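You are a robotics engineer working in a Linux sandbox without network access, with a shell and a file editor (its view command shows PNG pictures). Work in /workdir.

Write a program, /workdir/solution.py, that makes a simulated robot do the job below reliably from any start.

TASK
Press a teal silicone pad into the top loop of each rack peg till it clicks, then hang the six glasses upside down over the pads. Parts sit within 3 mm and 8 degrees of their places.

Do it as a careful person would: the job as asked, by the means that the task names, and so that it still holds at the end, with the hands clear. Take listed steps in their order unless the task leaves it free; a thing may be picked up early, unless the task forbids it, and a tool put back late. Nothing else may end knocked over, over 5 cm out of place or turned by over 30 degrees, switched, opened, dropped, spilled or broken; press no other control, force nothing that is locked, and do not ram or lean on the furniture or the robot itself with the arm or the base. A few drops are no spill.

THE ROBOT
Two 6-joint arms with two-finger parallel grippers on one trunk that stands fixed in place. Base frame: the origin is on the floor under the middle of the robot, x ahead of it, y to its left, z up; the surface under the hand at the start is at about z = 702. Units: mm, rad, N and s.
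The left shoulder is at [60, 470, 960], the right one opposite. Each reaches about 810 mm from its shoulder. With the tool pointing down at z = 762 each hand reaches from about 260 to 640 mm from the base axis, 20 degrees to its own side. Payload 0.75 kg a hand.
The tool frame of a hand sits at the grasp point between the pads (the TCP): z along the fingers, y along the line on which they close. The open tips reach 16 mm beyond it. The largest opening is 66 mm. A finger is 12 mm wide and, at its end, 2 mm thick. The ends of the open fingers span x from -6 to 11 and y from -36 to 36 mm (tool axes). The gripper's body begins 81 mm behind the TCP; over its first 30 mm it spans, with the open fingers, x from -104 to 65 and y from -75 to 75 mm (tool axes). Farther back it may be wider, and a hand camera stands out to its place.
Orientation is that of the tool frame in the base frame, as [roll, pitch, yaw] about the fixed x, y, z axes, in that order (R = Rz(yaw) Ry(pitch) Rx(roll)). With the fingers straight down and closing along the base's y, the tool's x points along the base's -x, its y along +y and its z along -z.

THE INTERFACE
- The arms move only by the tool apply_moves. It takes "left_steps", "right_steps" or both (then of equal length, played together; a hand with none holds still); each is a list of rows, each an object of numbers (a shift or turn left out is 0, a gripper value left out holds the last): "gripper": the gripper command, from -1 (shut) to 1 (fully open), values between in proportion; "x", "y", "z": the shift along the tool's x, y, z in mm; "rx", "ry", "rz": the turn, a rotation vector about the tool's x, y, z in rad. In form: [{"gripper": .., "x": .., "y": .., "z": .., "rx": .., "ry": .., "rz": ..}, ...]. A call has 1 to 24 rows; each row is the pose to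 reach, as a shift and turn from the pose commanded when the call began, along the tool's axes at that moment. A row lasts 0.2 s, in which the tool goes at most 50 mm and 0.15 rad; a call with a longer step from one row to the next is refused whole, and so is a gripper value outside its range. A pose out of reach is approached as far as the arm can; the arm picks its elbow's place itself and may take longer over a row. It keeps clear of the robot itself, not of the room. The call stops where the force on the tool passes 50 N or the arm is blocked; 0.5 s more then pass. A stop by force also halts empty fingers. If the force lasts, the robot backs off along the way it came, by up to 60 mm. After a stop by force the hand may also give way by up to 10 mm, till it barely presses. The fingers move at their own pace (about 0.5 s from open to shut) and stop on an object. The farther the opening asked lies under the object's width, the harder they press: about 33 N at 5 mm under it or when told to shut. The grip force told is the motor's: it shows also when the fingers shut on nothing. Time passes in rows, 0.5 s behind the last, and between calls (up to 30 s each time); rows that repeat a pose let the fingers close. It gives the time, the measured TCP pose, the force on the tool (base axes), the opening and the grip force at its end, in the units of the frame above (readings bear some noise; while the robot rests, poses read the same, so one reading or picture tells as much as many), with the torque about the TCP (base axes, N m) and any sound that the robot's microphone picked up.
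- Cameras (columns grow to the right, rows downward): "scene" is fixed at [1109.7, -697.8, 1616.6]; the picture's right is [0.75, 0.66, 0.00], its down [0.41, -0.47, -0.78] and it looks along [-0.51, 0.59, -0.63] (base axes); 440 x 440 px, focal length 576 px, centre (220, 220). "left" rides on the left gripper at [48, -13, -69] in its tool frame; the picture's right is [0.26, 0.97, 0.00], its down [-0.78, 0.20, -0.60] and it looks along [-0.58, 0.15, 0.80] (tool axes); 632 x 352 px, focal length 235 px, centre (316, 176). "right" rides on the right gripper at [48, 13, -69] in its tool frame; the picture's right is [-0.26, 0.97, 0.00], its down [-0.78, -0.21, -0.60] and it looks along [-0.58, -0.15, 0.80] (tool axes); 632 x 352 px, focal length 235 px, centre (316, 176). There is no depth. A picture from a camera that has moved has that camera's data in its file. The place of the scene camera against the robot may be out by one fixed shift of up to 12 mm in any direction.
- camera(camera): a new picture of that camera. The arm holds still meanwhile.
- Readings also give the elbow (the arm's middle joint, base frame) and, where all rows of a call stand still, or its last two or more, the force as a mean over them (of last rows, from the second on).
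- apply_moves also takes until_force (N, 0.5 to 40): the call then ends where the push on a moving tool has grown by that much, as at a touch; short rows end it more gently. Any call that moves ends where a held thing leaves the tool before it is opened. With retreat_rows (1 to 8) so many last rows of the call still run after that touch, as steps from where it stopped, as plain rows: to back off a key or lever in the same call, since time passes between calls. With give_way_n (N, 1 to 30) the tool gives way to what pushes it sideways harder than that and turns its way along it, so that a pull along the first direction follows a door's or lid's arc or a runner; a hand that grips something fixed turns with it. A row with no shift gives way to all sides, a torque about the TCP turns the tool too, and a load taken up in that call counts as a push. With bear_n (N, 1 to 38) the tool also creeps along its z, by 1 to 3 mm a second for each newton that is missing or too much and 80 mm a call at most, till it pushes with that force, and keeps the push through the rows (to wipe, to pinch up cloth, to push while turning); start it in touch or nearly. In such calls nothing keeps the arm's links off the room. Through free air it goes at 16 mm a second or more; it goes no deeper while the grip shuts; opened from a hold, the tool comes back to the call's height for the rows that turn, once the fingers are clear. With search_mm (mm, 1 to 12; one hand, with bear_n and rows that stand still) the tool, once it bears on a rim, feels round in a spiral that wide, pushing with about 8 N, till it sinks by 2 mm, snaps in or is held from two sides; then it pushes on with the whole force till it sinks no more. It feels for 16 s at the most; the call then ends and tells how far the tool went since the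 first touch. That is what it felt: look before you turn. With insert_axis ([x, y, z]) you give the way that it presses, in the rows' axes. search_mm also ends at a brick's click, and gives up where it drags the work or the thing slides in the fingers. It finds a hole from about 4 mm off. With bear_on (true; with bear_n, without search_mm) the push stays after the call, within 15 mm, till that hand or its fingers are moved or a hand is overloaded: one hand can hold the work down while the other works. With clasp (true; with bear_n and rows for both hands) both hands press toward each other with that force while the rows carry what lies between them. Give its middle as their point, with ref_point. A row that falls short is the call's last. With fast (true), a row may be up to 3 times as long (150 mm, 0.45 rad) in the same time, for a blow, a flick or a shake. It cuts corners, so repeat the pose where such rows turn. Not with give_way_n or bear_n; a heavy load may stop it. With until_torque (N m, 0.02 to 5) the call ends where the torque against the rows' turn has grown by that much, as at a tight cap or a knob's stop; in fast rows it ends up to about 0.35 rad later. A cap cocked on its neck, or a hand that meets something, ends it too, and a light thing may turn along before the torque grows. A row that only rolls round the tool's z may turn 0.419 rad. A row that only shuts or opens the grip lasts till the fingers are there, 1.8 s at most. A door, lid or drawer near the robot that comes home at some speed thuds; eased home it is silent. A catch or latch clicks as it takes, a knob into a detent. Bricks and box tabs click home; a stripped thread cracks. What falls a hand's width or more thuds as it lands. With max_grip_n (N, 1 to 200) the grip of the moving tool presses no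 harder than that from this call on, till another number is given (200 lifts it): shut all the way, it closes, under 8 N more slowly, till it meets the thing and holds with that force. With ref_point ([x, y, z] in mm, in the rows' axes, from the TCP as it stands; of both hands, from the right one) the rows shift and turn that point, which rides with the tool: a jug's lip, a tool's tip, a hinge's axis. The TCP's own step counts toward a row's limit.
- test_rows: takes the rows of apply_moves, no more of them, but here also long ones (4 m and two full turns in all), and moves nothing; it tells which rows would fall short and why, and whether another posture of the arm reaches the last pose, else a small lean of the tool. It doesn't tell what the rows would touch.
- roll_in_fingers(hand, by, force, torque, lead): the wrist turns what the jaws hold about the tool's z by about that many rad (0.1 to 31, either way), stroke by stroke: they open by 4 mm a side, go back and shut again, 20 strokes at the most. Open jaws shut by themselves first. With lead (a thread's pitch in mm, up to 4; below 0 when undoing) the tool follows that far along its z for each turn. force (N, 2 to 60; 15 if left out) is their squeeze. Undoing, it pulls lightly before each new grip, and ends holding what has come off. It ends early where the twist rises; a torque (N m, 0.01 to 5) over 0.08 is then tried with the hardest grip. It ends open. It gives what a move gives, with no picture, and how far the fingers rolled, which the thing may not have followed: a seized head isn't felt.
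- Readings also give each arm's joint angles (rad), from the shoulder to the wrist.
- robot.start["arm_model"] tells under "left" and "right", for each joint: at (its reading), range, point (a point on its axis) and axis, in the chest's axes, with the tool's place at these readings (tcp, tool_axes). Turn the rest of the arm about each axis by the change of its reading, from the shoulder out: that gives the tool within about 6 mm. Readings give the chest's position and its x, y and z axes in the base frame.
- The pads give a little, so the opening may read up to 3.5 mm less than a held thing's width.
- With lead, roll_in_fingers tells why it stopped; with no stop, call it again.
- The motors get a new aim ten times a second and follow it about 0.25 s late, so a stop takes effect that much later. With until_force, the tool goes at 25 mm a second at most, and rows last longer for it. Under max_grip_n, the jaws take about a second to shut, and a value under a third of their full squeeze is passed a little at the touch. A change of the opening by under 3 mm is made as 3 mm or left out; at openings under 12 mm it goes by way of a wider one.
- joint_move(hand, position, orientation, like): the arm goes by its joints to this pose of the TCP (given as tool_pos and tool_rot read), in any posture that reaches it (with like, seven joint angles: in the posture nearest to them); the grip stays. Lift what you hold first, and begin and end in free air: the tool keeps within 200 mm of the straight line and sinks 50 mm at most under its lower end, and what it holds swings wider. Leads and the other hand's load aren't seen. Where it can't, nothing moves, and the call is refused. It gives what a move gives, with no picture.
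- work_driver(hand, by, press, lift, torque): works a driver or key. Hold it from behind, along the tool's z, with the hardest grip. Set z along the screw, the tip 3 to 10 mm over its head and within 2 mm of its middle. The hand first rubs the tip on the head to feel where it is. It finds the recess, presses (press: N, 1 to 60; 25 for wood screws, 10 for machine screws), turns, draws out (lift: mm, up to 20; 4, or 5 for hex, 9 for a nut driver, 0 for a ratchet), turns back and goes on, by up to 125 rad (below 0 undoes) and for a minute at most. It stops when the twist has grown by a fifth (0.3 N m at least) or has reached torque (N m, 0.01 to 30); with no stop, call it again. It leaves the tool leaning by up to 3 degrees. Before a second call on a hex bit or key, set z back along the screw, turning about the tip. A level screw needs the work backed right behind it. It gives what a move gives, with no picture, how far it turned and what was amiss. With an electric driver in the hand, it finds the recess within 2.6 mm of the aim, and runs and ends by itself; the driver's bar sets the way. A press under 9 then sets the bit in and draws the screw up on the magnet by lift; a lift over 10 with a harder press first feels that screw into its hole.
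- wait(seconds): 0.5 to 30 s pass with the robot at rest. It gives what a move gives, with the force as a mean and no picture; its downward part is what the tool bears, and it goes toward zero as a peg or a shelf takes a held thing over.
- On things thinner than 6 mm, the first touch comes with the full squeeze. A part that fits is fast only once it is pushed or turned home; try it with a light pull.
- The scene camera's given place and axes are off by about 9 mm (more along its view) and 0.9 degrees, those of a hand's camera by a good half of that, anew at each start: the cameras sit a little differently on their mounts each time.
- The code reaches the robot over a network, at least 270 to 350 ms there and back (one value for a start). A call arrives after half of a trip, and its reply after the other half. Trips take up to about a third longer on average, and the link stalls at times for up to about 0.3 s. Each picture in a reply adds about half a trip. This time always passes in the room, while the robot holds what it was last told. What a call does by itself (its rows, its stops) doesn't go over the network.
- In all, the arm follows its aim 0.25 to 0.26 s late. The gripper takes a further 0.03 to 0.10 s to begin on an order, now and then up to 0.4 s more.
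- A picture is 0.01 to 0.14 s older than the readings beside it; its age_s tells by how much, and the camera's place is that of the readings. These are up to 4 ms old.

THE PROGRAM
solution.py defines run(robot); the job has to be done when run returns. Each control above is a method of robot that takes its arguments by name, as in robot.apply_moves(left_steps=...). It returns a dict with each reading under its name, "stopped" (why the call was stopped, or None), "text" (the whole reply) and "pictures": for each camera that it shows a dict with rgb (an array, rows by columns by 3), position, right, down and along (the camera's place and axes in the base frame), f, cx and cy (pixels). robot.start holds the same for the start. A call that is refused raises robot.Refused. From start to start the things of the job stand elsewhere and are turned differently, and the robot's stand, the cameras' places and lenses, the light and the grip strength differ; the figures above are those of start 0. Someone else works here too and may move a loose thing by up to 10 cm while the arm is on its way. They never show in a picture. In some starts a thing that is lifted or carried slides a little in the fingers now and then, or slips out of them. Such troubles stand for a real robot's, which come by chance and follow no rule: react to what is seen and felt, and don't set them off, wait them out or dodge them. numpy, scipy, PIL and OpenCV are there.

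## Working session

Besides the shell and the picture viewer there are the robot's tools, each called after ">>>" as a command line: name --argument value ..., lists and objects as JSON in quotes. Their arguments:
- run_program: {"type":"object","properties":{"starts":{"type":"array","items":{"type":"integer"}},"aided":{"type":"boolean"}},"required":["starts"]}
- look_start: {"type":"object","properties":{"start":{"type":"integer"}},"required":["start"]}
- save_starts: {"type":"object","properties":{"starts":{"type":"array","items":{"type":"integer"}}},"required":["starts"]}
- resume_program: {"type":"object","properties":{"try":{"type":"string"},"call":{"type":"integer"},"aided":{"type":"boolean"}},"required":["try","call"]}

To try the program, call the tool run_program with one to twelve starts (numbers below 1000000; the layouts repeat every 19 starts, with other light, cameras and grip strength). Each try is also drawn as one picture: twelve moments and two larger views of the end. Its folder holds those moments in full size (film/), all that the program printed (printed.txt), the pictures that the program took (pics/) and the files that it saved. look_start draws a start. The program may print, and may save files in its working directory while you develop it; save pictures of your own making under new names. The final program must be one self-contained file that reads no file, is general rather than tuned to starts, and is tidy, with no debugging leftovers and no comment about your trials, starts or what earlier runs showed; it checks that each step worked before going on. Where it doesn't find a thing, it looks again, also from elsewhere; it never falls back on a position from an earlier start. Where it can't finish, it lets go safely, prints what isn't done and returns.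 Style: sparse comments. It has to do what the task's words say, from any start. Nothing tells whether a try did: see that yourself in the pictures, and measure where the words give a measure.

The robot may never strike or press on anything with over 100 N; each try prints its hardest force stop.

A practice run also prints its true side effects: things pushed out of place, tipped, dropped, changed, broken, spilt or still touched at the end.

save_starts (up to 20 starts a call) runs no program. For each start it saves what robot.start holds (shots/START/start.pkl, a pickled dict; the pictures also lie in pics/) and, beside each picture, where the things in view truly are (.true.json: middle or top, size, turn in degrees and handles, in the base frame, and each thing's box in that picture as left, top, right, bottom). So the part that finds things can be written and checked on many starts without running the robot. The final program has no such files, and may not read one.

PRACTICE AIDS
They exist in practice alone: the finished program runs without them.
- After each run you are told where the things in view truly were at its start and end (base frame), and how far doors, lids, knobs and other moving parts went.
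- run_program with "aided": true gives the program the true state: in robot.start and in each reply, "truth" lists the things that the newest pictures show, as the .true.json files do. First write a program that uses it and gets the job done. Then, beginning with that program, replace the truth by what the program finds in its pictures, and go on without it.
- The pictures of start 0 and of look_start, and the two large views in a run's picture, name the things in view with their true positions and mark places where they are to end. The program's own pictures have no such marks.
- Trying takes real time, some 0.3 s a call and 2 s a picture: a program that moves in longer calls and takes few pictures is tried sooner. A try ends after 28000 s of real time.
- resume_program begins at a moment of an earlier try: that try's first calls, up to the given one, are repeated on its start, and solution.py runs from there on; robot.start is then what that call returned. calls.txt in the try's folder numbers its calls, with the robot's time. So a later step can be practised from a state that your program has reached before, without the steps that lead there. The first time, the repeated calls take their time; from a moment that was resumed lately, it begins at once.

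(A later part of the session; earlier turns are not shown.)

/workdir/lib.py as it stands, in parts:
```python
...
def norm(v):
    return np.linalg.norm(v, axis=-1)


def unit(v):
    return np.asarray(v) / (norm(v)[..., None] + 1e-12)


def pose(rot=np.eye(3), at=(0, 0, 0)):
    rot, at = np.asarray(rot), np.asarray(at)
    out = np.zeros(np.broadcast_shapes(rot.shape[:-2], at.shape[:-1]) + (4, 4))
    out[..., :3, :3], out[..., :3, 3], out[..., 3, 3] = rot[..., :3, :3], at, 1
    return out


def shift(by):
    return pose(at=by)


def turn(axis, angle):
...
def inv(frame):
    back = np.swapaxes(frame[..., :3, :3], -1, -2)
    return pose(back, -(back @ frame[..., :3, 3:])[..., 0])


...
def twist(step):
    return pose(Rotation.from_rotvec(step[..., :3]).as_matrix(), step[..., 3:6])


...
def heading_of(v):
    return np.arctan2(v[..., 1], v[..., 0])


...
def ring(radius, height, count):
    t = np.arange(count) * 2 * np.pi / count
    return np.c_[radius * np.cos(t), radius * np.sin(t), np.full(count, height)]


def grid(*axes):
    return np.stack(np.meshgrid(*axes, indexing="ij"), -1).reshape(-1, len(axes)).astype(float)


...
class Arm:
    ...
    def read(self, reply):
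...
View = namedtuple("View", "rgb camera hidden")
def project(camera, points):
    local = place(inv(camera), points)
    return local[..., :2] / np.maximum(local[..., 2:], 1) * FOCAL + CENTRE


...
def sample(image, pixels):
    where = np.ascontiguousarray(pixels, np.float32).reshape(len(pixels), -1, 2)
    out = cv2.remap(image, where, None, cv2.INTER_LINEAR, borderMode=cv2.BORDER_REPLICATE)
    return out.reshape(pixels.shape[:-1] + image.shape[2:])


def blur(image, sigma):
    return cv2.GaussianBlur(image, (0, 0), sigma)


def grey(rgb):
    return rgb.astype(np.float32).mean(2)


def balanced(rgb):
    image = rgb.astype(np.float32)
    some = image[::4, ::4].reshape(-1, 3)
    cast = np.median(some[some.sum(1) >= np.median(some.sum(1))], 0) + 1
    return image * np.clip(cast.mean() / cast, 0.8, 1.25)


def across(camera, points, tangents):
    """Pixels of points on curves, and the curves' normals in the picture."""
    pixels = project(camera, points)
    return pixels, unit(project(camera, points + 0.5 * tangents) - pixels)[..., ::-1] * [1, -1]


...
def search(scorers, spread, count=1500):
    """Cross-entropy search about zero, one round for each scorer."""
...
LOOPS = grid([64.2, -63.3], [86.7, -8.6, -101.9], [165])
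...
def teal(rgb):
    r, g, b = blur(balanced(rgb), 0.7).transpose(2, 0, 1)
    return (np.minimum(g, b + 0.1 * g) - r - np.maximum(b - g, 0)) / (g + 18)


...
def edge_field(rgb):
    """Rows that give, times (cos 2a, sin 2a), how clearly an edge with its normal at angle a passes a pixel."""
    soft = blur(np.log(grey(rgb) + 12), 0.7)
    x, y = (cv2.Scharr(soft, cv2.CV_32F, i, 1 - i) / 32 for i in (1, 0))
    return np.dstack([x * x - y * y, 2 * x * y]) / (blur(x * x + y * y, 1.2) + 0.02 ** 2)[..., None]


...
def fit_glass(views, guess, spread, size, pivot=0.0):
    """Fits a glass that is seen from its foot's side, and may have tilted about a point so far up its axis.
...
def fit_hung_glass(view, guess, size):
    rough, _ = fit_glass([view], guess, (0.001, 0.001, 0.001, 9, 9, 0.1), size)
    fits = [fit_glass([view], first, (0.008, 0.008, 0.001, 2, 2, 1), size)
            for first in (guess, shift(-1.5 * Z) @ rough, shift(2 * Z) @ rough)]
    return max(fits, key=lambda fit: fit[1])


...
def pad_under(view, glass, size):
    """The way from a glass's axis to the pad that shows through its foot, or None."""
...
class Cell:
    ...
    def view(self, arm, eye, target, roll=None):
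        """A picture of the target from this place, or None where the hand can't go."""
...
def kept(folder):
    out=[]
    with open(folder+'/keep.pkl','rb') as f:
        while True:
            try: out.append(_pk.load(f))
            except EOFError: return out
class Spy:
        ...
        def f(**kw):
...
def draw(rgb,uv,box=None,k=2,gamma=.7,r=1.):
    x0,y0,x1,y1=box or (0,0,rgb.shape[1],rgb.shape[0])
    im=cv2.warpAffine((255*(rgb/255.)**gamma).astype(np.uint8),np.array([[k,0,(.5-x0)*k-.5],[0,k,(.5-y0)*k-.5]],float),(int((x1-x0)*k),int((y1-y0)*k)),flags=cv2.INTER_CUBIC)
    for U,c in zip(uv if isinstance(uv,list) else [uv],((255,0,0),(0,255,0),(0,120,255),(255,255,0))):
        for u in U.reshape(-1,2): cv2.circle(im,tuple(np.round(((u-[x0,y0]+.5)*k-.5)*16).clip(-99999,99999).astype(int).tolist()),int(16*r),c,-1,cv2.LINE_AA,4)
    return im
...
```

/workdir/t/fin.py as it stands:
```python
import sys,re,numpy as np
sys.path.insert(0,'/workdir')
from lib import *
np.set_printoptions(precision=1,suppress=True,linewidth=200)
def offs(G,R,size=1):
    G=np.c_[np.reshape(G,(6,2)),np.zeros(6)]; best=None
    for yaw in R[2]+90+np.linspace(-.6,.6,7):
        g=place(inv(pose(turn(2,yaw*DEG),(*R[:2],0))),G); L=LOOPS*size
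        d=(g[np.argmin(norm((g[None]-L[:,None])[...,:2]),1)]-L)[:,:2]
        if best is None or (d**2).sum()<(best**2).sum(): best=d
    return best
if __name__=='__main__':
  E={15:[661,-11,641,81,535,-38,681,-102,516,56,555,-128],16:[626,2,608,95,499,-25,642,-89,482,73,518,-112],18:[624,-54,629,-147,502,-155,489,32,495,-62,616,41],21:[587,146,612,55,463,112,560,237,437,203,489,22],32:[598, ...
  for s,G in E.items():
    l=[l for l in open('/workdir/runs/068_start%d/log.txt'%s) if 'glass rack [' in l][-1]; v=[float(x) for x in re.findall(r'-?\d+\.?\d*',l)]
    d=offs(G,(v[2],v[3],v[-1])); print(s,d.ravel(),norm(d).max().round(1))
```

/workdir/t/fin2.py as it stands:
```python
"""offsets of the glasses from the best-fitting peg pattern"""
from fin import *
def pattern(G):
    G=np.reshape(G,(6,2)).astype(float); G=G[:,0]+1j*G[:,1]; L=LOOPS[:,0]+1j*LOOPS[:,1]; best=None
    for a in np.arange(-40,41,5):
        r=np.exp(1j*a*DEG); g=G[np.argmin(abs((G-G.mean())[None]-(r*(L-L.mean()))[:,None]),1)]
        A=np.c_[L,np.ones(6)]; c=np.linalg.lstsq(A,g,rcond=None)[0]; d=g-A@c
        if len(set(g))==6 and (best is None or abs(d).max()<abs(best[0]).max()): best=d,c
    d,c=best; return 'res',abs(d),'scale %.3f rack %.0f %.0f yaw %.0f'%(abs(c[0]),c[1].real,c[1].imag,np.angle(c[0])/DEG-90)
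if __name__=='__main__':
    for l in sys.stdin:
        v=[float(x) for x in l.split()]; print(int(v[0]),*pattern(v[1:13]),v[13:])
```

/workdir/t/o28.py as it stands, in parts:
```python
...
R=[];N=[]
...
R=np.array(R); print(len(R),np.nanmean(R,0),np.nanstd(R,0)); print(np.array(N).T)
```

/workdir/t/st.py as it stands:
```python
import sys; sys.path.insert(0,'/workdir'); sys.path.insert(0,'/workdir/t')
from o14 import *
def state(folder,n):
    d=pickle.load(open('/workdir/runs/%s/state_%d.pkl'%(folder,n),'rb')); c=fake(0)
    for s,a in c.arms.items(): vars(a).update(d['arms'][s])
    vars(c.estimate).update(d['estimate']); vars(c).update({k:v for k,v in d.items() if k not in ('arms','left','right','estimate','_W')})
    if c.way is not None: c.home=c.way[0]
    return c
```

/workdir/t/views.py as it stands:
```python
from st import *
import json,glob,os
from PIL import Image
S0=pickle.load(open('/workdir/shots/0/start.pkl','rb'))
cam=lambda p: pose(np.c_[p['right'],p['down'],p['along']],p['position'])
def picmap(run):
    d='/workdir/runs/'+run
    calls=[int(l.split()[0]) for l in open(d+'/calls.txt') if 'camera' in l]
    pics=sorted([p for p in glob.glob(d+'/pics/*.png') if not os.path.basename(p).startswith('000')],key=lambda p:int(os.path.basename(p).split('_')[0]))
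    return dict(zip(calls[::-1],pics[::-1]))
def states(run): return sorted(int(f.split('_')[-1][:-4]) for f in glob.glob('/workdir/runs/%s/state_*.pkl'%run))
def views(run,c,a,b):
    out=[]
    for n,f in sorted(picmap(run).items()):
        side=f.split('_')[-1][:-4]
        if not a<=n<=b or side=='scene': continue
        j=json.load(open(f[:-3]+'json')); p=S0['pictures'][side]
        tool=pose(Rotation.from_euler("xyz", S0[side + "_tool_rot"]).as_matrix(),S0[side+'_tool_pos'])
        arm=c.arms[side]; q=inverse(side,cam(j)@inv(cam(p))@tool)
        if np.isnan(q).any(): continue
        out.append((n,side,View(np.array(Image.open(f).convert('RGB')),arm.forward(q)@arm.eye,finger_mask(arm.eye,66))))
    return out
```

```bash
cd /workdir; ./L 131
```

```text
/workdir/runs/131_start120
826 2018 by pads [0. 0. 0.08 -0.28 0.67 0. ] [0.7]
826 2018 true glass rack [603.0, 81.0, 823.0] est-true [-3.41 -4.51 -0.08] tilt 0 yaw -95.0
828 2018 OFFS end [603.0, 81.0, 823.0] -95.0 0 mean [-0.49 -1.44] [[1, -2], [1, -2], [0, -2], [-3, -2], [-1, -1], [0, 0]] 180
832 2031 under 0.49
832 2031 left 2 120 [1.85 -1.57 0.88] 0.51 [1.06 -1.4 ] [([603.0, 81.0, 823.0], -95.0)]
834 2036 under 0.45
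834 2036 left 2 170 [0.47 -1.23 1.96] 0.45 [-0.7 -0.65] [([603.0, 81.0, 823.0], -95.0)]
837 2044 left 5 20 [-0.42 0.35 3.28] 0.52 [-0.16 0.65] [([603.0, 81.0, 823.0], -95.0)]
839 2049 left 5 70 [1.14 -0.89 1.78] 0.48 [1.36 -0.52] [([603.0, 81.0, 823.0], -95.0)]
841 2054 left 5 120 [-0.32 -0.91 2.22] 0.46 [0.82 -0.95] [([603.0, 81.0, 823.0], -95.0)]
843 2058 under 0.46
843 2058 left 5 170 [-2.76 2.28 3.24] 0.44 [-1.6 1.83] [([603.0, 81.0, 823.0], -95.0)]
845 2064 left 4 20 [-1.7 0.39 3.72] 0.52 [-1.15 0.52] [([603.0, 81.0, 823.0], -95.0)]
847 2069 under 0.46
847 2069 left 4 70 [-1.58 -1.01 -2.32] 0.45 [-1.97 0.41] [([603.0, 81.0, 823.0], -95.0)]
849 2073 under 0.47
849 2073 left 4 120 [-0.74 -0.56 1.51] 0.46 [0.55 -0.28] [([603.0, 81.0, 823.0], -95.0)]
851 2076 under 0.42
851 2076 left 4 170 [-1.8 -0.02 2.44] 0.41 [-0.09 -0.21] [([603.0, 81.0, 823.0], -95.0)]
854 2085 left 1 70 [-0.33 -0.29 2.36] 0.44 [-0.06 -0.76] [([603.0, 81.0, 823.0], -95.0)]
858 2097 left 1 120 [1.07 -0.95 1.68] 0.44 [1.55 -0.8 ] [([603.0, 81.0, 823.0], -95.0)]
860 2101 under 0.45
860 2101 left 1 170 [1.66 -1.07 1.61] 0.45 [0.2 -0.22] [([603.0, 81.0, 823.0], -95.0)]
863 2110 left 0 20 [-1.56 0.09 2.74] 0.43 [-1.57 0.1 ] [([603.0, 81.0, 823.0], -95.0)]
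865 2116 left 0 70 [-2.03 0.19 2.88] 0.41 [-1.2 -0.27] [([603.0, 81.0, 823.0], -95.0)]
867 2120 left 0 120 [-0.14 0.08 1.84] 0.47 [0.6 -0.18] [([603.0, 81.0, 823.0], -95.0)]
869 2124 under 0.45
869 2124 left 0 170 [-0.29 -0.19 2.19] 0.48 [-0.05 -0.19] [([603.0, 81.0, 823.0], -95.0)]
871 2129 left 3 20 [-5.72 -0.73 3.47] 0.54 [-4.45 -0.52] [([603.0, 81.0, 823.0], -95.0)]
873 2134 under 0.49
873 2134 left 3 70 [-5.95 -0.55 -1.79] 0.39 [-6.25 0.84] [([603.0, 81.0, 823.0], -95.0)]
875 2137 under 0.45
875 2137 left 3 120 [-5.39 -1.8 1.93] 0.48 [-3.3 -1.76] [([603.0, 81.0, 823.0], -95.0)]
877 2141 under 0.42
877 2141 left 3 170 [-6.73 -0.96 2.38] 0.46 [-1.72 -2.66] [([603.0, 81.0, 823.0], -95.0)]
881 2151 right 2 70 [-2.37 -1.73 3.07] 0.42 [-0.72 -1.31] [([603.0, 81.0, 823.0], -95.0)]
883 2155 under 0.47
883 2155 right 2 120 [-0.17 -1. 1.27] 0.5 [0.22 -1.15] [([603.0, 81.0, 823.0], -95.0)]
885 2160 under 0.43
885 2160 right 2 170 [1.35 -0.8 0.7 ] 0.49 [1. -0.47] [([603.0, 81.0, 823.0], -95.0)]
888 2168 right 5 20 [-1.01 -1.23 3.75] 0.56 [-0.06 -0.76] [([603.0, 81.0, 823.0], -95.0)]
890 2172 under 0.5
890 2172 right 5 70 [0.24 -3.02 -1.13] 0.37 [1.45 -3.28] [([603.0, 81.0, 823.0], -95.0)]
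892 2177 under 0.48
892 2177 right 5 120 [-0.76 -2. 2.52] 0.45 [1.57 -0.38] [([603.0, 81.0, 823.0], -95.0)]
894 2180 under 0.39
894 2180 right 5 170 [1.29 -0.44 0.74] 0.41 [2.2 0.23] [([603.0, 81.0, 823.0], -95.0)]
896 2186 right 4 70 [-3.18 -1.4 3.22] 0.43 [-0.66 -0.85] [([603.0, 81.0, 823.0], -95.0)]
898 2191 under 0.5
898 2191 right 4 120 [-2.09 -1.41 2.34] 0.52 [0.15 -0.49] [([603.0, 81.0, 823.0], -95.0)]
900 2196 under 0.39
900 2196 right 4 170 [0.67 4.27 -2.11] 0.4 [-0.2 2.45] [([603.0, 81.0, 823.0], -95.0)]
903 2203 right 1 120 [-0.59 -1.87 1.95] 0.54 [0.98 -1.19] [([603.0, 81.0, 823.0], -95.0)]
905 2208 under 0.43
905 2208 right 1 170 [0.4 -0.79 1.49] 0.47 [0.86 -1.08] [([603.0, 81.0, 823.0], -95.0)]
907 2212 right 3 120 [-7.09 -1.18 1.87] 0.51 [-4.58 -1.91] [([603.0, 81.0, 823.0], -95.0)]
909 2217 under 0.42
909 2217 right 3 170 [-5.92 -0.22 1.43] 0.44 [-3.59 -0.29] [([603.0, 81.0, 823.0], -95.0)]
911 2217 OFFS end [603.0, 81.0, 823.0] -95.0 0 mean [-0.49 -1.44] [[1, -2], [1, -2], [0, -2], [-3, -2], [-1, -1], [0, 0]] 180
```

```bash
cd /workdir && cat > t/o70.py <<'E'
from views import *
lib.LOG=lambda *a:0
K=[k for k in kept('/workdir/runs/131_start120') if k['tag']=='far']; ims=[]
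for k in K:
    if (k['side'],k['peg']) not in (('left',5),('left',3),('right',5)): continue
    v=View(*k['view']); seen,q=fit_hung_glass(v,k['guess'],k['size']); off=pad_under(v,seen,k['size'])
    c=project(v.camera,seen[:3,3]).astype(int); cam=inv(seen)@v.camera
    ims.append(draw(v.rgb,[project(cam,ring(34.75,5.25,24)),project(cam,ring(16.5,10.2,20)+off@seen[:3,:3])],(c[0]-65,c[1]-65,c[0]+65,c[1]+65),2.5,r=.8))
Image.fromarray(np.vstack([np.hstack(ims[i:i+4]) for i in range(0,12,4)])).save("/tmp/b.png")
E
cd t; python o70.py; cd ..; ./L 130_start120 | awk '$1>=823'
```

```text
826 1832 by pads [0. 0. 0.02 -0.58 -0.44 0. ] [0.79]
826 1832 slide: off 372.31 [382.61 -225.13] -28.36
826 1832 hold right 89.61 -40.0 20.0 90.0 7.44 21 33 [488.01 676.55]
846 1882 down 8.7 -0.02 [0.2 8.32]
851 1891 by pads [0. 0. 0.49 -0.29 2.91 0. ] [0.95]
851 1891 slide: off 189.2 [427.04 3.91] -12.7
851 1891 hold left 89.59 -35.0 -10.0 -90.0 10.17 14 14 [541.27 601.8 ]
869 1936 down 10.31 -0.62 [2.13 2.94]
876 1952 by pads [0. 0. 0.5 1.71 2.1 0. ] [0.8]
876 1952 slide: off 76.07 [526.31 81.66] -33.84
876 1952 hold right -89.59 -40.0 20.0 90.0 6.12 12 13 [633.38 705.17]
896 2001 down 9.3 -0.55 [3.15 -9.66]
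902 2014 by pads [0. 0. 0.43 -1.62 -5.37 0. ] [0.76]
902 2014 slide: off 24.7 [599.78 75.82] -5.85
906 2024 END [0.85 0.98 1.01 0.38 0.63 1.18]
```

View /tmp/b.png

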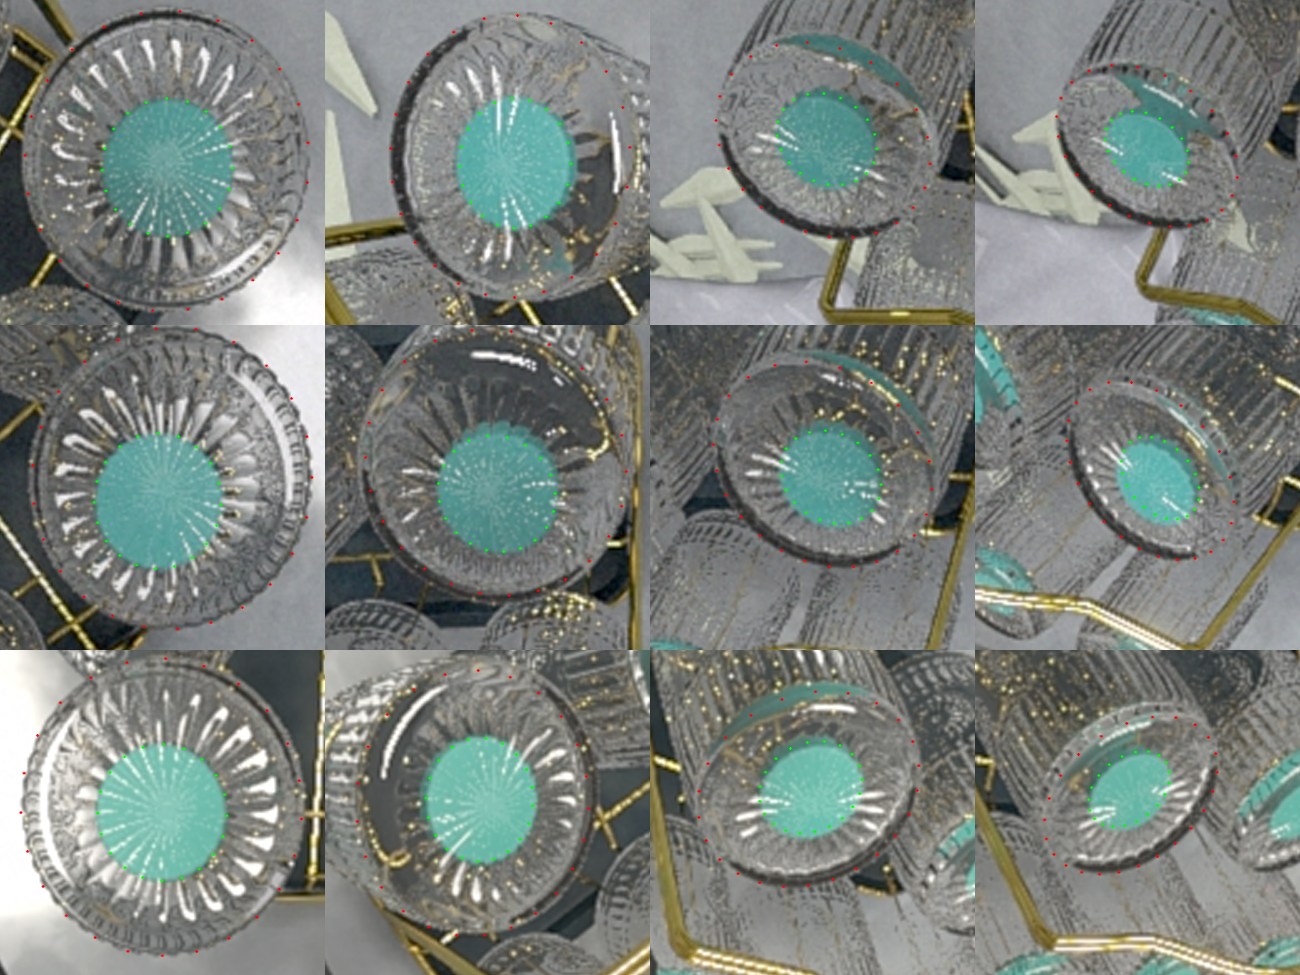

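```bash
cd /workdir && cat > t/e130.txt <<'E'
118 667 -118 539 -23 540 -116 670 70 668 -26 542 72 594 -22 -74
119 642 -63 514 -62 642 31 514 31 645 125 515 126 573 38 -74
120 658 -28 667 65 531 -15 538 77 675 160 544 171 609 81 -80
121 508 -157 509 -63 635 -159 510 31 639 28 636 -66 578 -60 -83
122 470 -207 596 -219 607 -128 617 -36 489 -22 478 -115 550 -115 -89
123 604 -266 633 -178 483 -227 510 -138 662 -87 540 -48 560 -154 -97
124 624 -43 497 -42 625 50 497 52 626 144 498 145 561 56 -80
125 614 -134 486 -142 609 -42 481 -48 476 46 605 52 557 -36 -84
126 659 -93 662 0 531 -88 664 95 534 4 537 99 593 11 -78
E
sed -i "s/return 'res',abs(d),/return np.c_[(d\/c[0]).real,(d\/c[0]).imag].round(1).tolist(),/" t/fin2.py; cd t; python fin2.py < e130.txt | while read l; do echo "$l" | cut -c1-100; grep -a "  hold" ../runs/130_start${l%% *}/log.txt | tail -n +2 | awk '{p=($5>0)?(($6>0)?0:3):(($6>0)?2:5); printf "     %s over p%d roll %d lean %d flip %d room %.0f;",$4,p,$6,$7,$8,$9} END{print ""}'; done; cd ..; for d in runs/109*; do grep -a "FINAL \[" $d/log.txt | cut -d' ' -f4-19 && grep -a "  hold" $d/log.txt | tail -3 | awk '{p=($5>0)?(($6>0)?0:3):(($6>0)?2:5); printf "     %s over p%d roll %d lean %d flip %d room %.0f;",$4,p,$6,$7,$8,$9} END{print ""}'; done
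```

```text
118 [[0.5, -0.1], [-0.0, -0.9], [0.4, 0.4], [-0.1, -0.1], [-1.6, 0.2], [0.8, 0.5]] scale 1.000 rack 
     right over p3 roll -35 lean 20 flip 90 room 10;     left over p3 roll -35 lean -10 flip -90 room 10;     right over p5 roll -35 lean 0 flip 90 room 10;
119 [[1.7, -0.6], [-0.5, 0.9], [0.3, 0.3], [-0.6, -0.7], [-0.8, -0.2], [-0.0, 0.3]] scale 1.002 rack
     right over p3 roll -35 lean 20 flip 90 room 10;     left over p3 roll -35 lean -10 flip -90 room 10;     right over p5 roll -35 lean 10 flip 90 room 10;
120 [[1.1, -0.7], [1.2, -0.5], [0.2, -0.3], [-2.4, -0.9], [-0.4, 0.5], [0.4, 1.9]] scale 1.003 rack 
     right over p3 roll -40 lean 20 flip 90 room 7;     left over p3 roll -35 lean -10 flip -90 room 10;     right over p5 roll -40 lean 20 flip 90 room 6;
121 [[0.9, -0.9], [-0.4, 0.1], [0.3, 0.2], [-1.0, -0.2], [-0.3, 0.9], [0.4, -0.1]] scale 0.997 rack 
     right over p0 roll 35 lean 30 flip -90 room 7;     right over p5 roll -35 lean -10 flip 90 room 11;
122 [[1.6, -1.3], [1.3, 0.6], [-0.0, 1.5], [-0.8, -0.9], [-1.9, -0.0], [-0.2, 0.2]] scale 0.992 rack
     right over p0 roll 40 lean 30 flip -90 room 7;     right over p5 roll -35 lean -10 flip 90 room 11;
123 [[0.4, -0.1], [0.6, -0.3], [-0.0, 0.4], [-0.2, -0.4], [-1.2, 0.1], [0.4, 0.4]] scale 1.000 rack 
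     right over p3 roll -35 lean 20 flip 90 room 10;     right over p5 roll -35 lean -10 flip 90 room 11;
124 [[0.5, -0.6], [0.4, 0.2], [0.2, 0.1], [-0.6, -0.8], [-0.7, 1.1], [0.1, -0.0]] scale 0.996 rack 5
     right over p3 roll -40 lean 20 flip 90 room 7;     left over p3 roll -35 lean -10 flip -90 room 10;     right over p5 roll -35 lean 10 flip 90 room 9;
125 [[1.0, -1.1], [0.2, 0.1], [0.5, 1.1], [-0.8, -0.4], [-0.6, 0.6], [-0.4, -0.3]] scale 0.999 rack 
     right over p3 roll -35 lean 20 flip 90 room 10;     right over p5 roll -35 lean -10 flip 90 room 11;
126 [[-0.3, -0.2], [0.6, -0.2], [0.5, -0.1], [-0.2, -0.2], [-0.2, -0.2], [-0.4, 0.9]] scale 0.998 ra
     right over p3 roll -35 lean 20 flip 90 room 10;     left over p3 roll -35 lean -10 flip -90 room 10;     right over p5 roll -35 lean 10 flip 90 room 10;
[[0.9, -1.0], [-0.1, -2.1], [0.6, -0.0], [0.0, -2.7], [-0.1, -0.7], [-1.3, -0.9]] max 2.7 tilts 180
     right over p3 roll -35 lean 20 flip 90 room 10;     left over p3 roll -35 lean -10 flip -90 room 10;     right over p5 roll -40 lean 20 flip 90 room 6;
     right over p5 roll -20 lean 0 flip 90 room 15;     right over p0 roll 35 lean 30 flip -90 room 7;     right over p5 roll -45 lean -10 flip 90 room 18;
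     right over p3 roll -45 lean 20 flip 90 room 15;     left over p3 roll -35 lean 0 flip -90 room 24;     right over p5 roll -35 lean 0 flip 90 room 24;
[[0.0, -2.0], [0.6, -0.9], [1.1, 0.2], [0.1, 0.1], [-0.2, -0.9], [-0.6, -1.8]] max 2.01 tilts 180
     right over p3 roll -35 lean 20 flip 90 room 10;     left over p3 roll -35 lean -10 flip -90 room 10;     right over p5 roll -35 lean 0 flip 90 room 10;
[[0.3, -1.6], [-0.6, -1.3], [1.6, -2.0], [-0.2, -1.4], [-1.0, -0.1], [-0.9, -1.7]] max 2.54 tilts 180
     right over p3 roll -40 lean 20 flip 90 room 7;     left over p3 roll -35 lean -10 flip -90 room 10;     right over p5 roll -35 lean 0 flip 90 room 10;
[[0.4, -1.0], [-0.6, -0.7], [-0.5, -0.6], [-1.3, -1.2], [-0.3, -1.1], [0.9, 1.0]] max 1.78 tilts 180
     right over p5 roll -20 lean 0 flip 90 room 24;     right over p3 roll -35 lean 20 flip 90 room 10;     right over p5 roll -35 lean -10 flip 90 room 11;
     right over p5 roll -45 lean -10 flip 90 room 18;     right over p5 roll -45 lean -10 flip 90 room 18;     right over p5 roll -45 lean -10 flip 90 room 18;
[[0.8, -1.6], [0.0, -0.5], [0.0, -0.1], [0.4, -0.7], [0.0, -1.6], [-0.2, -0.2]] max 1.79 tilts 180
     right over p5 roll -5 lean 0 flip 90 room 25;     right over p3 roll -40 lean 30 flip -90 room 7;     right over p5 roll -35 lean -10 flip 90 room 11;
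[[0.6, -2.0], [-0.4, -1.7], [0.7, -0.5], [-0.9, -0.3], [0.1, -1.1], [0.1, -0.8]] max 2.12 tilts 180
     left over p3 roll -35 lean -10 flip -90 room 10;     left over p3 roll -35 lean -10 flip -90 room 10;     right over p5 roll -40 lean 20 flip 90 room 6;
[[-0.2, 0.5], [-0.4, -1.0], [-1.1, -0.7], [-0.5, -1.4], [-1.1, 0.0], [0.1, 0.7]] max 1.5 tilts 180
     right over p5 roll -10 lean 0 flip 90 room 25;     right over p0 roll 40 lean 30 flip -90 room 7;     right over p5 roll -35 lean -10 flip 90 room 11;
```

```bash
cd /workdir && for s in 101 111 112 113 115 116 117; do grep -a "OFFS" runs/109_start$s/log.txt | sed 's/.*mean//' | tail -4; echo; done; cat runs/109*/log.txt runs/119*/log.txt runs/12[0138]*/log.txt | grep -a -B1 TRUEOFF | sed 's/[][]/ /g' | awk '/ hung /{t="h"} / held /{t="g"} /TRUEOFF/{if($8!="None" && $8*$8+$9*$9<16){k=t $4; n[k]++; x[k]+=$8; y[k]+=$9; xx[k]+=$8*$8; yy[k]+=$9*$9}} END{for(k in n) printf "%s n%d %.2f %.2f sd %.2f %.2f\n",k,n[k],x[k]/n[k],y[k]/n[k],sqrt(xx[k]/n[k]-(x[k]/n[k])^2),sqrt(yy[k]/n[k]-(y[k]/n[k])^2)}' | sort
```

```text
 [-0.83 -0.58] [[-1, -1], [0, -1], [0, 0], [-1, -2], [-1, -1], [-2, 1]] 180
 [-0.74 -1.2 ] [[-1, -1], [0, -1], [-1, 0], [-1, -3], [0, -1], [-1, 0]] 180
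 [-0.2  -0.21] [[1, 0], [0, 0], [0, 1], [0, -2], [0, 0], [-1, 0]] 180
 [-0.01 -1.23] [[1, -1], [0, -2], [1, 0], [0, -3], [0, -1], [-1, -1]] 180

 [-0.91 -0.66] [[-1, -1], [0, -1], [-1, 0], [-1, 0], [-1, 0], [-2, -1]] 180
 [-0.51 -0.72] [[-1, -2], [1, -1], [0, 0], [-1, 0], [-1, -1], [-1, -2]] 180
 [-0.62 -1.17] [[-1, -1], [0, -2], [0, 0], [-1, -1], [-1, -1], [-1, -2]] 180
 [ 0.17 -0.88] [[0, -2], [1, -1], [1, 0], [0, 0], [0, -1], [-1, -2]] 180

 [-0.09 -0.75] [[0, -1], [0, -1], [1, -1], [0, -1], [-1, 0], [-1, -1]] 180
 [-0.35 -0.48] [[0, -1], [0, 0], [1, -1], [-1, -1], [-1, 1], [-1, -1]] 180
 [-0.47 -0.73] [[0, -1], [0, -1], [1, 0], [-1, -1], [-2, 0], [-1, -1]] 180
 [-0.14 -1.33] [[0, -2], [-1, -1], [2, -2], [0, -1], [-1, 0], [-1, -2]] 180

 [-0.64 -0.57] [[0, -1], [-1, 0], [-1, 0], [-1, -1], [-1, -1], [0, 0]] 180
 [-0.54 -1.39] [[0, -2], [-1, -2], [-1, -1], [-1, -2], [0, -2], [0, 1]] 180
 [-0.23 -0.59] [[0, -1], [-1, -1], [0, -1], [-1, -1], [0, -1], [1, 1]] 180

 [-0.03 -1.09] [[0, -1], [0, -1], [0, -1], [0, -1], [0, -2], [-1, -1]] 180
 [-0.34 -1.05] [[0, -2], [0, -1], [0, 0], [0, -1], [0, -2], [-1, -1]] 180
 [ 0.19 -0.79] [[1, -2], [0, 0], [0, 0], [0, -1], [0, -2], [0, 0]] 180

 [-0.23 -1.07] [[1, -2], [0, -2], [0, 0], [-1, 0], [0, -1], [-1, -1]] 180
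 [ 0.04 -0.5 ] [[1, -2], [0, -1], [1, 0], [-1, 0], [0, 0], [0, 0]] 180
 [-0.32 -0.77] [[1, -2], [0, -1], [0, 0], [-2, 0], [-1, -1], [0, -1]] 180
 [ 0.03 -1.08] [[1, -2], [0, -2], [1, 0], [-1, 0], [0, -1], [0, -1]] 180

 [ 0.11 -0.54] [[0, 1], [1, -1], [0, -1], [0, -2], [-1, 0], [1, 0]] 180
 [-0.41 -0.91] [[0, 0], [0, -1], [-1, -1], [-1, -2], [-1, 0], [0, -1]] 180
 [-0.52 -0.32] [[0, 1], [0, -1], [-1, -1], [-1, -1], [-1, 0], [0, 1]] 180

g0 n4 -0.27 -0.08 sd 0.48 0.48
g1 n5 -0.42 0.14 sd 0.76 0.44
g2 n4 0.20 -0.55 sd 0.60 0.66
g3 n4 -0.58 -0.67 sd 1.15 0.26
g4 n4 0.15 -0.44 sd 0.83 0.17
g5 n3 0.04 -0.13 sd 0.77 0.62
h0 n31 -0.27 -0.11 sd 0.58 0.49
h1 n25 -0.38 -0.07 sd 0.51 0.37
h2 n28 -0.04 -0.17 sd 0.59 0.34
h3 n33 -0.16 0.29 sd 0.80 0.46
h4 n26 -0.15 0.14 sd 0.61 0.57
h5 n29 -0.20 -0.39 sd 0.49 0.50
```

```bash
cd /workdir && cat > t/o71.py <<'E'
from views import *
lib.LOG=lambda *a:0
ims=[]
for r,lo,peg in (('130_start120',820,3),('130_start122',738,0)):
  for k in [k for k in kept('/workdir/runs/'+r) if k['tag']=='bypads' and k['n']>lo]:
    v=View(*k['view']); g=k['rack']@shift(k['size']*(LOOPS[peg]+23*Z)); c=project(v.camera,g[:3,3]).astype(int)
    ims.append(draw(v.rgb,[np.zeros((0,2))],(c[0]-40,c[1]-40,c[0]+40,c[1]+40),3.5,r=.8)); print(k['n'])
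Image.fromarray(np.vstack([np.hstack(ims[i:i+4]) for i in range(0,8,4)])).save("/tmp/b.png")
E
cd t; python o71.py | paste -s
```

```text
826	851	876	902	740	760	762	784
```

View /tmp/b.png

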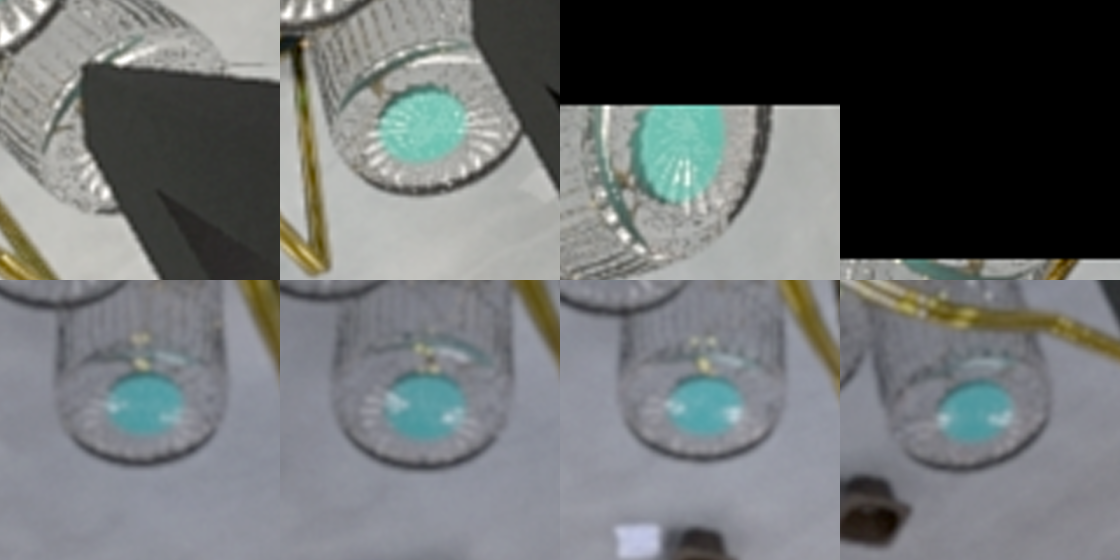

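```bash
cd /workdir && cat > t/o72.py <<'E'
from views import *
lib.LOG=lambda *a:0
K=[k for k in kept('/workdir/runs/131_start120') if k['tag']=='far']
def fit2(view,guess,size):
    rough,_=fit_glass([view],guess,(0.001,0.001,0.001,9,9,0.1),size)
    ray=(view.camera-rough)[:3,3]
    fits=[fit_glass([view],first,(0.008,0.008,0.001,2,2,1),size) for first in [guess]+[shift(up*ray/ray[2])@rough for up in (-2,1.5,4)]]
    return max(fits,key=lambda f:f[1])
def under(view,glass,size,mode,z,th):
    camera=inv(glass)@view.camera
    colour=teal(view.rgb) if mode==0 else teal(view.rgb)*(blur(balanced(view.rgb),.7)[...,1]+18)/150
    foot=project(camera,np.vstack([ring(r,z,3*r) for r in range(2,29,2)]))
    low,high=np.percentile(sample(colour,foot[None]),(20,88))
    colour=blur(np.float32(np.clip(4*(colour-low)/max(high-low,0.12)-4*th,-1,1)),1)
    offsets=grid(np.arange(-8,8,0.35),np.arange(-8,8,0.35),[0])
    rings=size*np.vstack([ring(r,z,40) for r in range(14,20)])
    inner,outer=np.split(project(camera,offsets[:,None]+rings),2,1)
    score=(sample(colour,inner)-sample(colour,outer)).mean(1)
    return glass[:3,:3]@offsets[score>0.95*score.max()].mean(0)
for k in K:
    k['v']=View(*k['view']); k['seen'],k['q']=fit2(k['v'],k['guess'],k['size'])
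print(np.array([(k['seen']-k['guess'])[2,3] for k in K]).round(1)); print(np.array([k['q'] for k in K]))
peg=np.array([k['peg'] for k in K]); back=np.array([k['back'] for k in K])
to=np.array([unit((k['v'].camera-k['seen'])[:2,3]) for k in K])
for mode,th in ((0,.5),(1,.5),(1,.65)):
    O=np.array([under(k['v'],k['seen'],k['size'],mode,10.2,th)[:2] for k in K])
    A=np.zeros((len(K),2,15))
    for i in range(len(K)):
        A[i,:,2*peg[i]:2*peg[i]+2]=np.eye(2)
        if back[i]>20: A[i,:,12+(back[i]-70)//50]=to[i]
    x=np.linalg.lstsq(A.reshape(-1,15),O.ravel(),rcond=None)[0]; R=O-A@x
    print(mode,th,'offs',-x[:12].round(1),'bias',x[12:],'rms',[np.sqrt((R[back==b]**2).sum(1).mean()).round(2) for b in (20,70,120,170)],norm(R).max())
E
cd t; time python o72.py
```

```text
[ 0.3  3.1  4.3  1.6  4.3  4.2  4.5 -3.1  2.8  4.5  4.3  2.4  3.3  3.7  3.8  2.1  1.9  4.5 -2.4  3.4  3.8  4.   3.8  0.5  4.6  4.1  4.   4.1  4.3  3.4 -2.6  1.6  3.1  3.8  1.4]
[0.51 0.46 0.55 0.48 0.49 0.45 0.54 0.47 0.46 0.39 0.47 0.44 0.46 0.45 0.43 0.47 0.48 0.57 0.4  0.48 0.48 0.43 0.51 0.5  0.57 0.38 0.46 0.42 0.44 0.52 0.4  0.54 0.48 0.53 0.44]
0 0.5 offs [-0.3 -0.2  0.7 -0.9  0.1 -1.  -4.1 -0.7 -0.4  0.6  0.4 -0.2] bias [-0.95  0.02 -0.29] rms [np.float64(0.84), np.float64(1.32), np.float64(0.95), np.float64(1.67)] 2.983388330704609
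1 0.5 offs [-0.2 -0.2  1.  -1.   0.2 -1.2 -4.  -0.7 -0.5  0.4  0.5 -0.3] bias [-0.99 -0.57 -1.08] rms [np.float64(0.9), np.float64(1.05), np.float64(0.82), np.float64(1.19)] 2.1210557066470828
1 0.65 offs [-0.2 -0.2  1.  -1.   0.2 -1.2 -4.  -0.7 -0.5  0.4  0.5 -0.3] bias [-1.01 -0.69 -1.24] rms [np.float64(0.88), np.float64(1.03), np.float64(0.81), np.float64(1.17)] 2.0325431068457114
real	0m23.646s
user	0m23.427s
sys	0m1.115s
```

```bash
cd /workdir && cat > t/o73.py <<'E'
src=open('o72.py').read(); exec(src[:src.index('for k in K:\n')])
def star(view,guess,size,radii,zs,ringw=0):
    lines=np.vstack([np.c_[ring(r,z,4*r),ring(1,0,4*r)] for r,z in zip(radii,zs)]); edges=edge_field(view.rgb)
    def score(steps,sigma):
        pixels,normals=across(inv(guess@twist(steps))@view.camera,size*lines[:,:3],lines[:,3:6])
        field,(x,y)=sample(blur(edges,sigma),pixels),np.moveaxis(normals,-1,0)
        return (field[...,0]*(x*x-y*y)+field[...,1]*2*x*y).mean(1)
    step=search([lambda d,s=s:score(d,s) for s in (2,1.5,1,1,1,1)],(0,0,0,3,3,0),200)
    return guess@twist(step),score(step[None],1)[0]
peg=np.array([k['peg'] for k in K]); back=np.array([k['back'] for k in K])
for k in K: k['v']=View(*k['view'])
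to=np.array([unit((k['v'].camera-k['guess'])[:2,3]) for k in K])
def report(O,*tag):
    A=np.zeros((len(K),2,15))
    for i in range(len(K)):
        A[i,:,2*peg[i]:2*peg[i]+2]=np.eye(2)
        if back[i]>20: A[i,:,12+(back[i]-70)//50]=to[i]
        else: A[i,:,12]=to[i]*2/7
    x=np.linalg.lstsq(A.reshape(-1,15),O.ravel(),rcond=None)[0]; R=O-A@x
    print(*tag,'offs',-x[:12].round(1),'bias',x[12:],'rms',np.array([np.sqrt((R[back==b]**2).sum(1).mean()) for b in (20,70,120,170)]),norm(R).max().round(1))
if __name__=='__main__':
  for radii,zs in (((4,6,8,10,12,14),[3.5]*6),((18,20,22,24,26),[2]*5),(range(4,27,2),[2.5]*12)):
    for k in K: k['seen'],k['q']=star(k['v'],k['guess'],k['size'],radii,zs)
    print(radii,np.percentile([k['q'] for k in K],(0,50,100)))
    for mode,th in ((0,.5),(1,.5),(1,.7)):
        report(np.array([under(k['v'],k['seen'],k['size'],mode,10.2,th)[:2] for k in K]),mode,th)
E
cd t; time python o73.py
```

```text
(4, 6, 8, 10, 12, 14) [0.1  0.18 0.29]
0 0.5 offs [-2.6 -2.  -3.  -0.5 -0.9 -2.  -5.9 -0.2 -2.1 -0.2 -0.8  3. ] bias [2.19 4.15 3.82] rms [5.06 3.39 5.11 3.01] 10.3
1 0.5 offs [-2.6 -2.  -2.9 -0.6 -0.9 -2.1 -5.9 -0.3 -2.1 -0.2 -0.5  3.1] bias [2.09 3.92 3.25] rms [5.04 3.35 5.13 2.96] 10.4
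1 0.7 offs [-2.5 -2.  -2.9 -0.6 -1.  -2.1 -5.8 -0.2 -2.2 -0.1 -0.4  3.1] bias [2.09 3.85 3.03] rms [5.03 3.35 5.15 2.99] 10.4
(18, 20, 22, 24, 26) [0.01 0.17 0.41]
0 0.5 offs [-1.2  0.5 -1.4  0.1 -1.2  0.   2.5 -0.4 -0.6 -0.1  0.1  0.2] bias [-2.65 -5.14 -4.8 ] rms [2.09 1.37 1.9  5.69] 12.2
1 0.5 offs [-1.2  0.5 -1.2  0.  -1.2 -0.1  2.8 -0.3 -0.6 -0.1 -0.   0.1] bias [-2.72 -5.9  -5.25] rms [2.22 1.32 1.79 5.74] 12.6
1 0.7 offs [-1.3  0.6 -0.9  0.  -1.2 -0.1  2.8 -0.6 -0.7 -0.1 -0.1  0.1] bias [-2.72 -6.05 -5.33] rms [2.28 1.25 1.7  5.92] 13.4
range(4, 27, 2) [0.   0.11 0.32]
0 0.5 offs [-0.7  0.   0.7 -0.6 -0.5 -1.1 -2.3 -1.9  0.  -0.5  1.3  0.2] bias [-1.13 -3.   -4.86] rms [0.91 1.35 1.55 1.49] 2.9
1 0.5 offs [-0.5 -0.   1.  -0.7 -0.3 -1.3 -2.4 -1.7  0.1 -0.5  1.2  0.1] bias [-1.22 -3.77 -5.66] rms [0.76 1.36 1.34 1.1 ] 2.5
1 0.7 offs [-0.4 -0.1  1.  -0.7 -0.3 -1.3 -2.3 -1.6  0.1 -0.4  1.2  0.1] bias [-1.26 -3.93 -5.92] rms [0.77 1.33 1.36 1.06] 2.5
real	0m14.912s
user	0m14.688s
sys	0m0.904s
```

```bash
cd /workdir && cat > t/o74.py <<'E'
from o73 import *
OFF=np.array([-0.2,-0.2,1.,-1.,0.2,-1.2,-4.,-0.7,-0.5,0.2,0.5,-0.3]).reshape(6,2)
acc={b:[] for b in (20,70,120)}
for k,t in zip(K,to):
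    if k['back']>120: continue
    g=k['guess']; c=g[:3,3]+under(k['v'],g,k['size'],1,8.5,.6)+np.r_[OFF[k['peg']],0]
    F=pose(turn(2,np.arctan2(t[1],t[0]))@turn(0,np.pi),c); a=np.arange(-50,50,.25)
    px=project(inv(F)@k['v'].camera,grid(-a,a,[5.25])).reshape(400,400,2)
    im=sample(grey(k['v'].rgb),px); s=blur(np.log(im+12),1.5); gx,gy=np.gradient(s); R=np.hypot(a[:,None],a)+1e-6
    acc[k['back']].append((im,(gx*a[:,None]+gy*a)/R))
rows=[[],[]]
for b,v in acc.items():
    im=np.mean([x[0] for x in v],0)*1.3; e=128+np.mean([np.clip(x[1],-.03,.03) for x in v],0)*5000
    for i,m in enumerate((im,e)):
        m=np.dstack([np.clip(m,0,255).astype(np.uint8)]*3).copy()
        for p in ring(34.75*4,0,24): cv2.circle(m,(int(round(200+p[0])),int(round(200+p[1]))),1,(255,0,0),-1)
        rows[i].append(m)
Image.fromarray(np.vstack([np.hstack(r) for r in rows])).save('/tmp/b.png')
E
cd t; python o74.py
```

```text
(no output)
```

View /tmp/b.png

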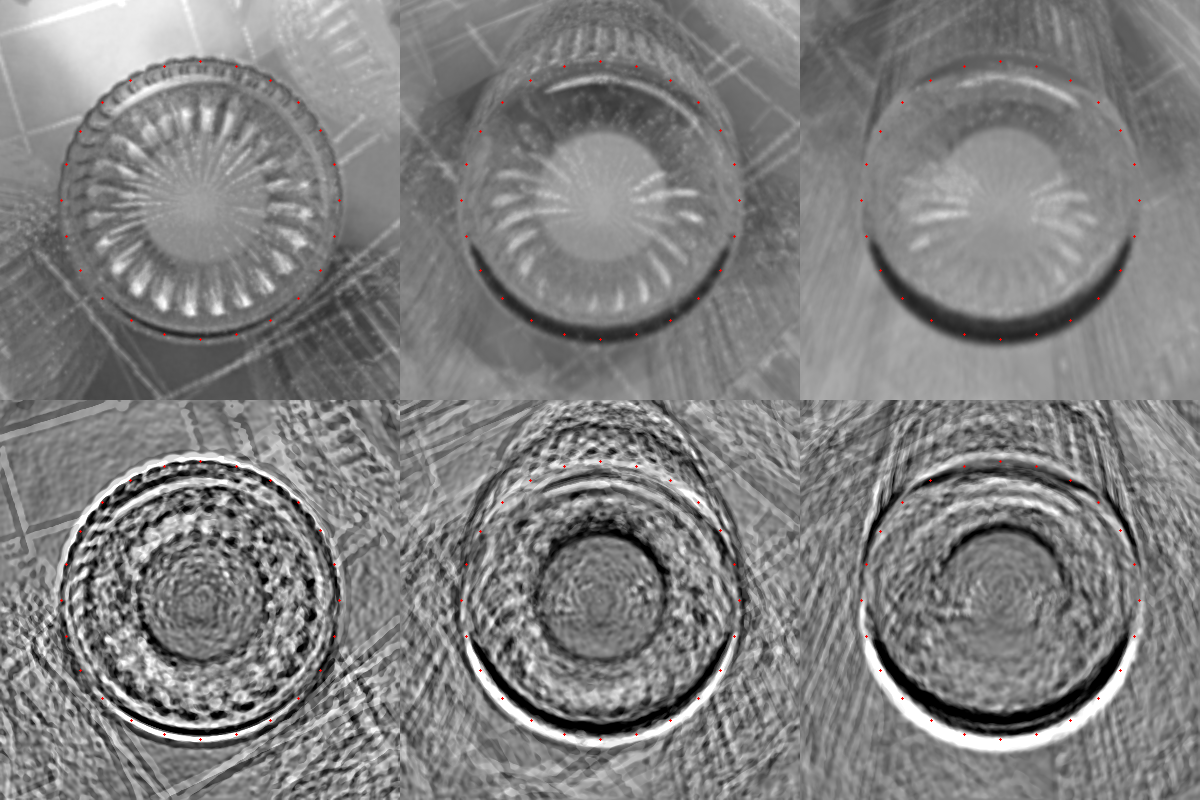

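```bash
cd /workdir && cat > t/o75.py <<'E'
from o73 import *
def far_edge(image,camera,radius,rounding,depth,span,band,size):
    angles=np.linspace(-span,span,40); eye=camera[:3,3]
    radii=radius+rounding*(np.hypot(1,np.cos(angles)*(norm(eye[:2])+radius)/eye[2])-1)
    angles=angles+heading_of(-eye)
    arcs=size*np.vstack([np.c_[(radii+d)*np.cos(angles),(radii+d)*np.sin(angles),np.full(40,depth)] for d in band*np.array([-1,-.5,.5,1])])
    offsets=grid(np.arange(-12,12,0.3),np.arange(-12,12,0.3),[0])
    inner,outer=np.split(sample(image,project(camera,offsets[:,None]+arcs)),2,1)
    score=np.clip(inner-outer,-.5,.5).mean(1)
    return offsets[score>0.95*score.max()].mean(0),score.max()
K[:]=[k for k in K]
G=[]
for k in K:
    k['cam']=inv(k['guess'])@k['v'].camera
    G.append(far_edge(np.float32(-np.log(grey(k['v'].rgb)+12)),k['cam'],34.75,5,5.25,1.2,1.5,k['size']))
print(np.array([g[1] for g in G]))
for mode in (0,1):
  for depth,span in ((8.5,1.7),(10,1.7),(8.5,1.2)):
    P=[far_edge(teal(k['v'].rgb) if mode==0 else teal(k['v'].rgb)*(blur(balanced(k['v'].rgb),.7)[...,1]+18)/150,k['cam'],16.6,0,depth,span,2,k['size']) for k in K]
    report(np.array([(k['guess'][:3,:3]@(p[0]-g[0]))[:2] for k,p,g in zip(K,P,G)]),mode,depth,span,np.percentile([p[1] for p in P],(0,50)))
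E
cd t; time python o75.py
```

```text
[0.5  0.5  0.3  0.48 0.49 0.49 0.13 0.3  0.49 0.49 0.5  0.5  0.5  0.28 0.5  0.5  0.5  0.11 0.32 0.46 0.49 0.5  0.5  0.49 0.17 0.33 0.4  0.46 0.31 0.49 0.47 0.5  0.5  0.49 0.49]
0 8.5 1.7 [0.23 0.32] offs [-0.2 -0.3  0.5 -1.  -0.3 -1.  -4.9 -0.2 -0.5  0.2  1.2  0.5] bias [-0.4  -1.57 -2.72] rms [4.28 1.69 0.74 0.58] 7.6
0 10 1.7 [0.23 0.32] offs [-0.2 -0.3  0.5 -1.  -0.3 -1.  -4.9 -0.2 -0.5  0.2  1.2  0.5] bias [-1.3  -2.91 -4.54] rms [4.27 1.69 0.77 0.59] 7.5
0 8.5 1.2 [0.23 0.33] offs [-0.2 -0.2  0.4 -1.  -0.3 -1.  -4.8 -0.2 -0.5  0.2  1.1  0.5] bias [-0.34 -1.57 -2.82] rms [4.24 1.74 0.74 0.57] 7.6
1 8.5 1.7 [0.26 0.32] offs [-0.3 -0.3  0.4 -1.  -0.3 -1.  -4.8 -0.3 -0.4  0.2  1.3  0.5] bias [-0.06 -1.29 -2.32] rms [4.19 1.68 0.66 0.56] 7.6
1 10 1.7 [0.26 0.32] offs [-0.3 -0.3  0.4 -1.  -0.4 -1.  -4.8 -0.3 -0.4  0.2  1.3  0.6] bias [-0.93 -2.63 -4.13] rms [4.23 1.66 0.68 0.57] 7.6
1 8.5 1.2 [0.26 0.33] offs [-0.3 -0.2  0.4 -1.  -0.3 -1.  -4.7 -0.2 -0.4  0.2  1.3  0.6] bias [-0.04 -1.34 -2.45] rms [4.22 1.69 0.68 0.55] 7.7
real	0m11.577s
user	0m11.296s
sys	0m0.963s
```

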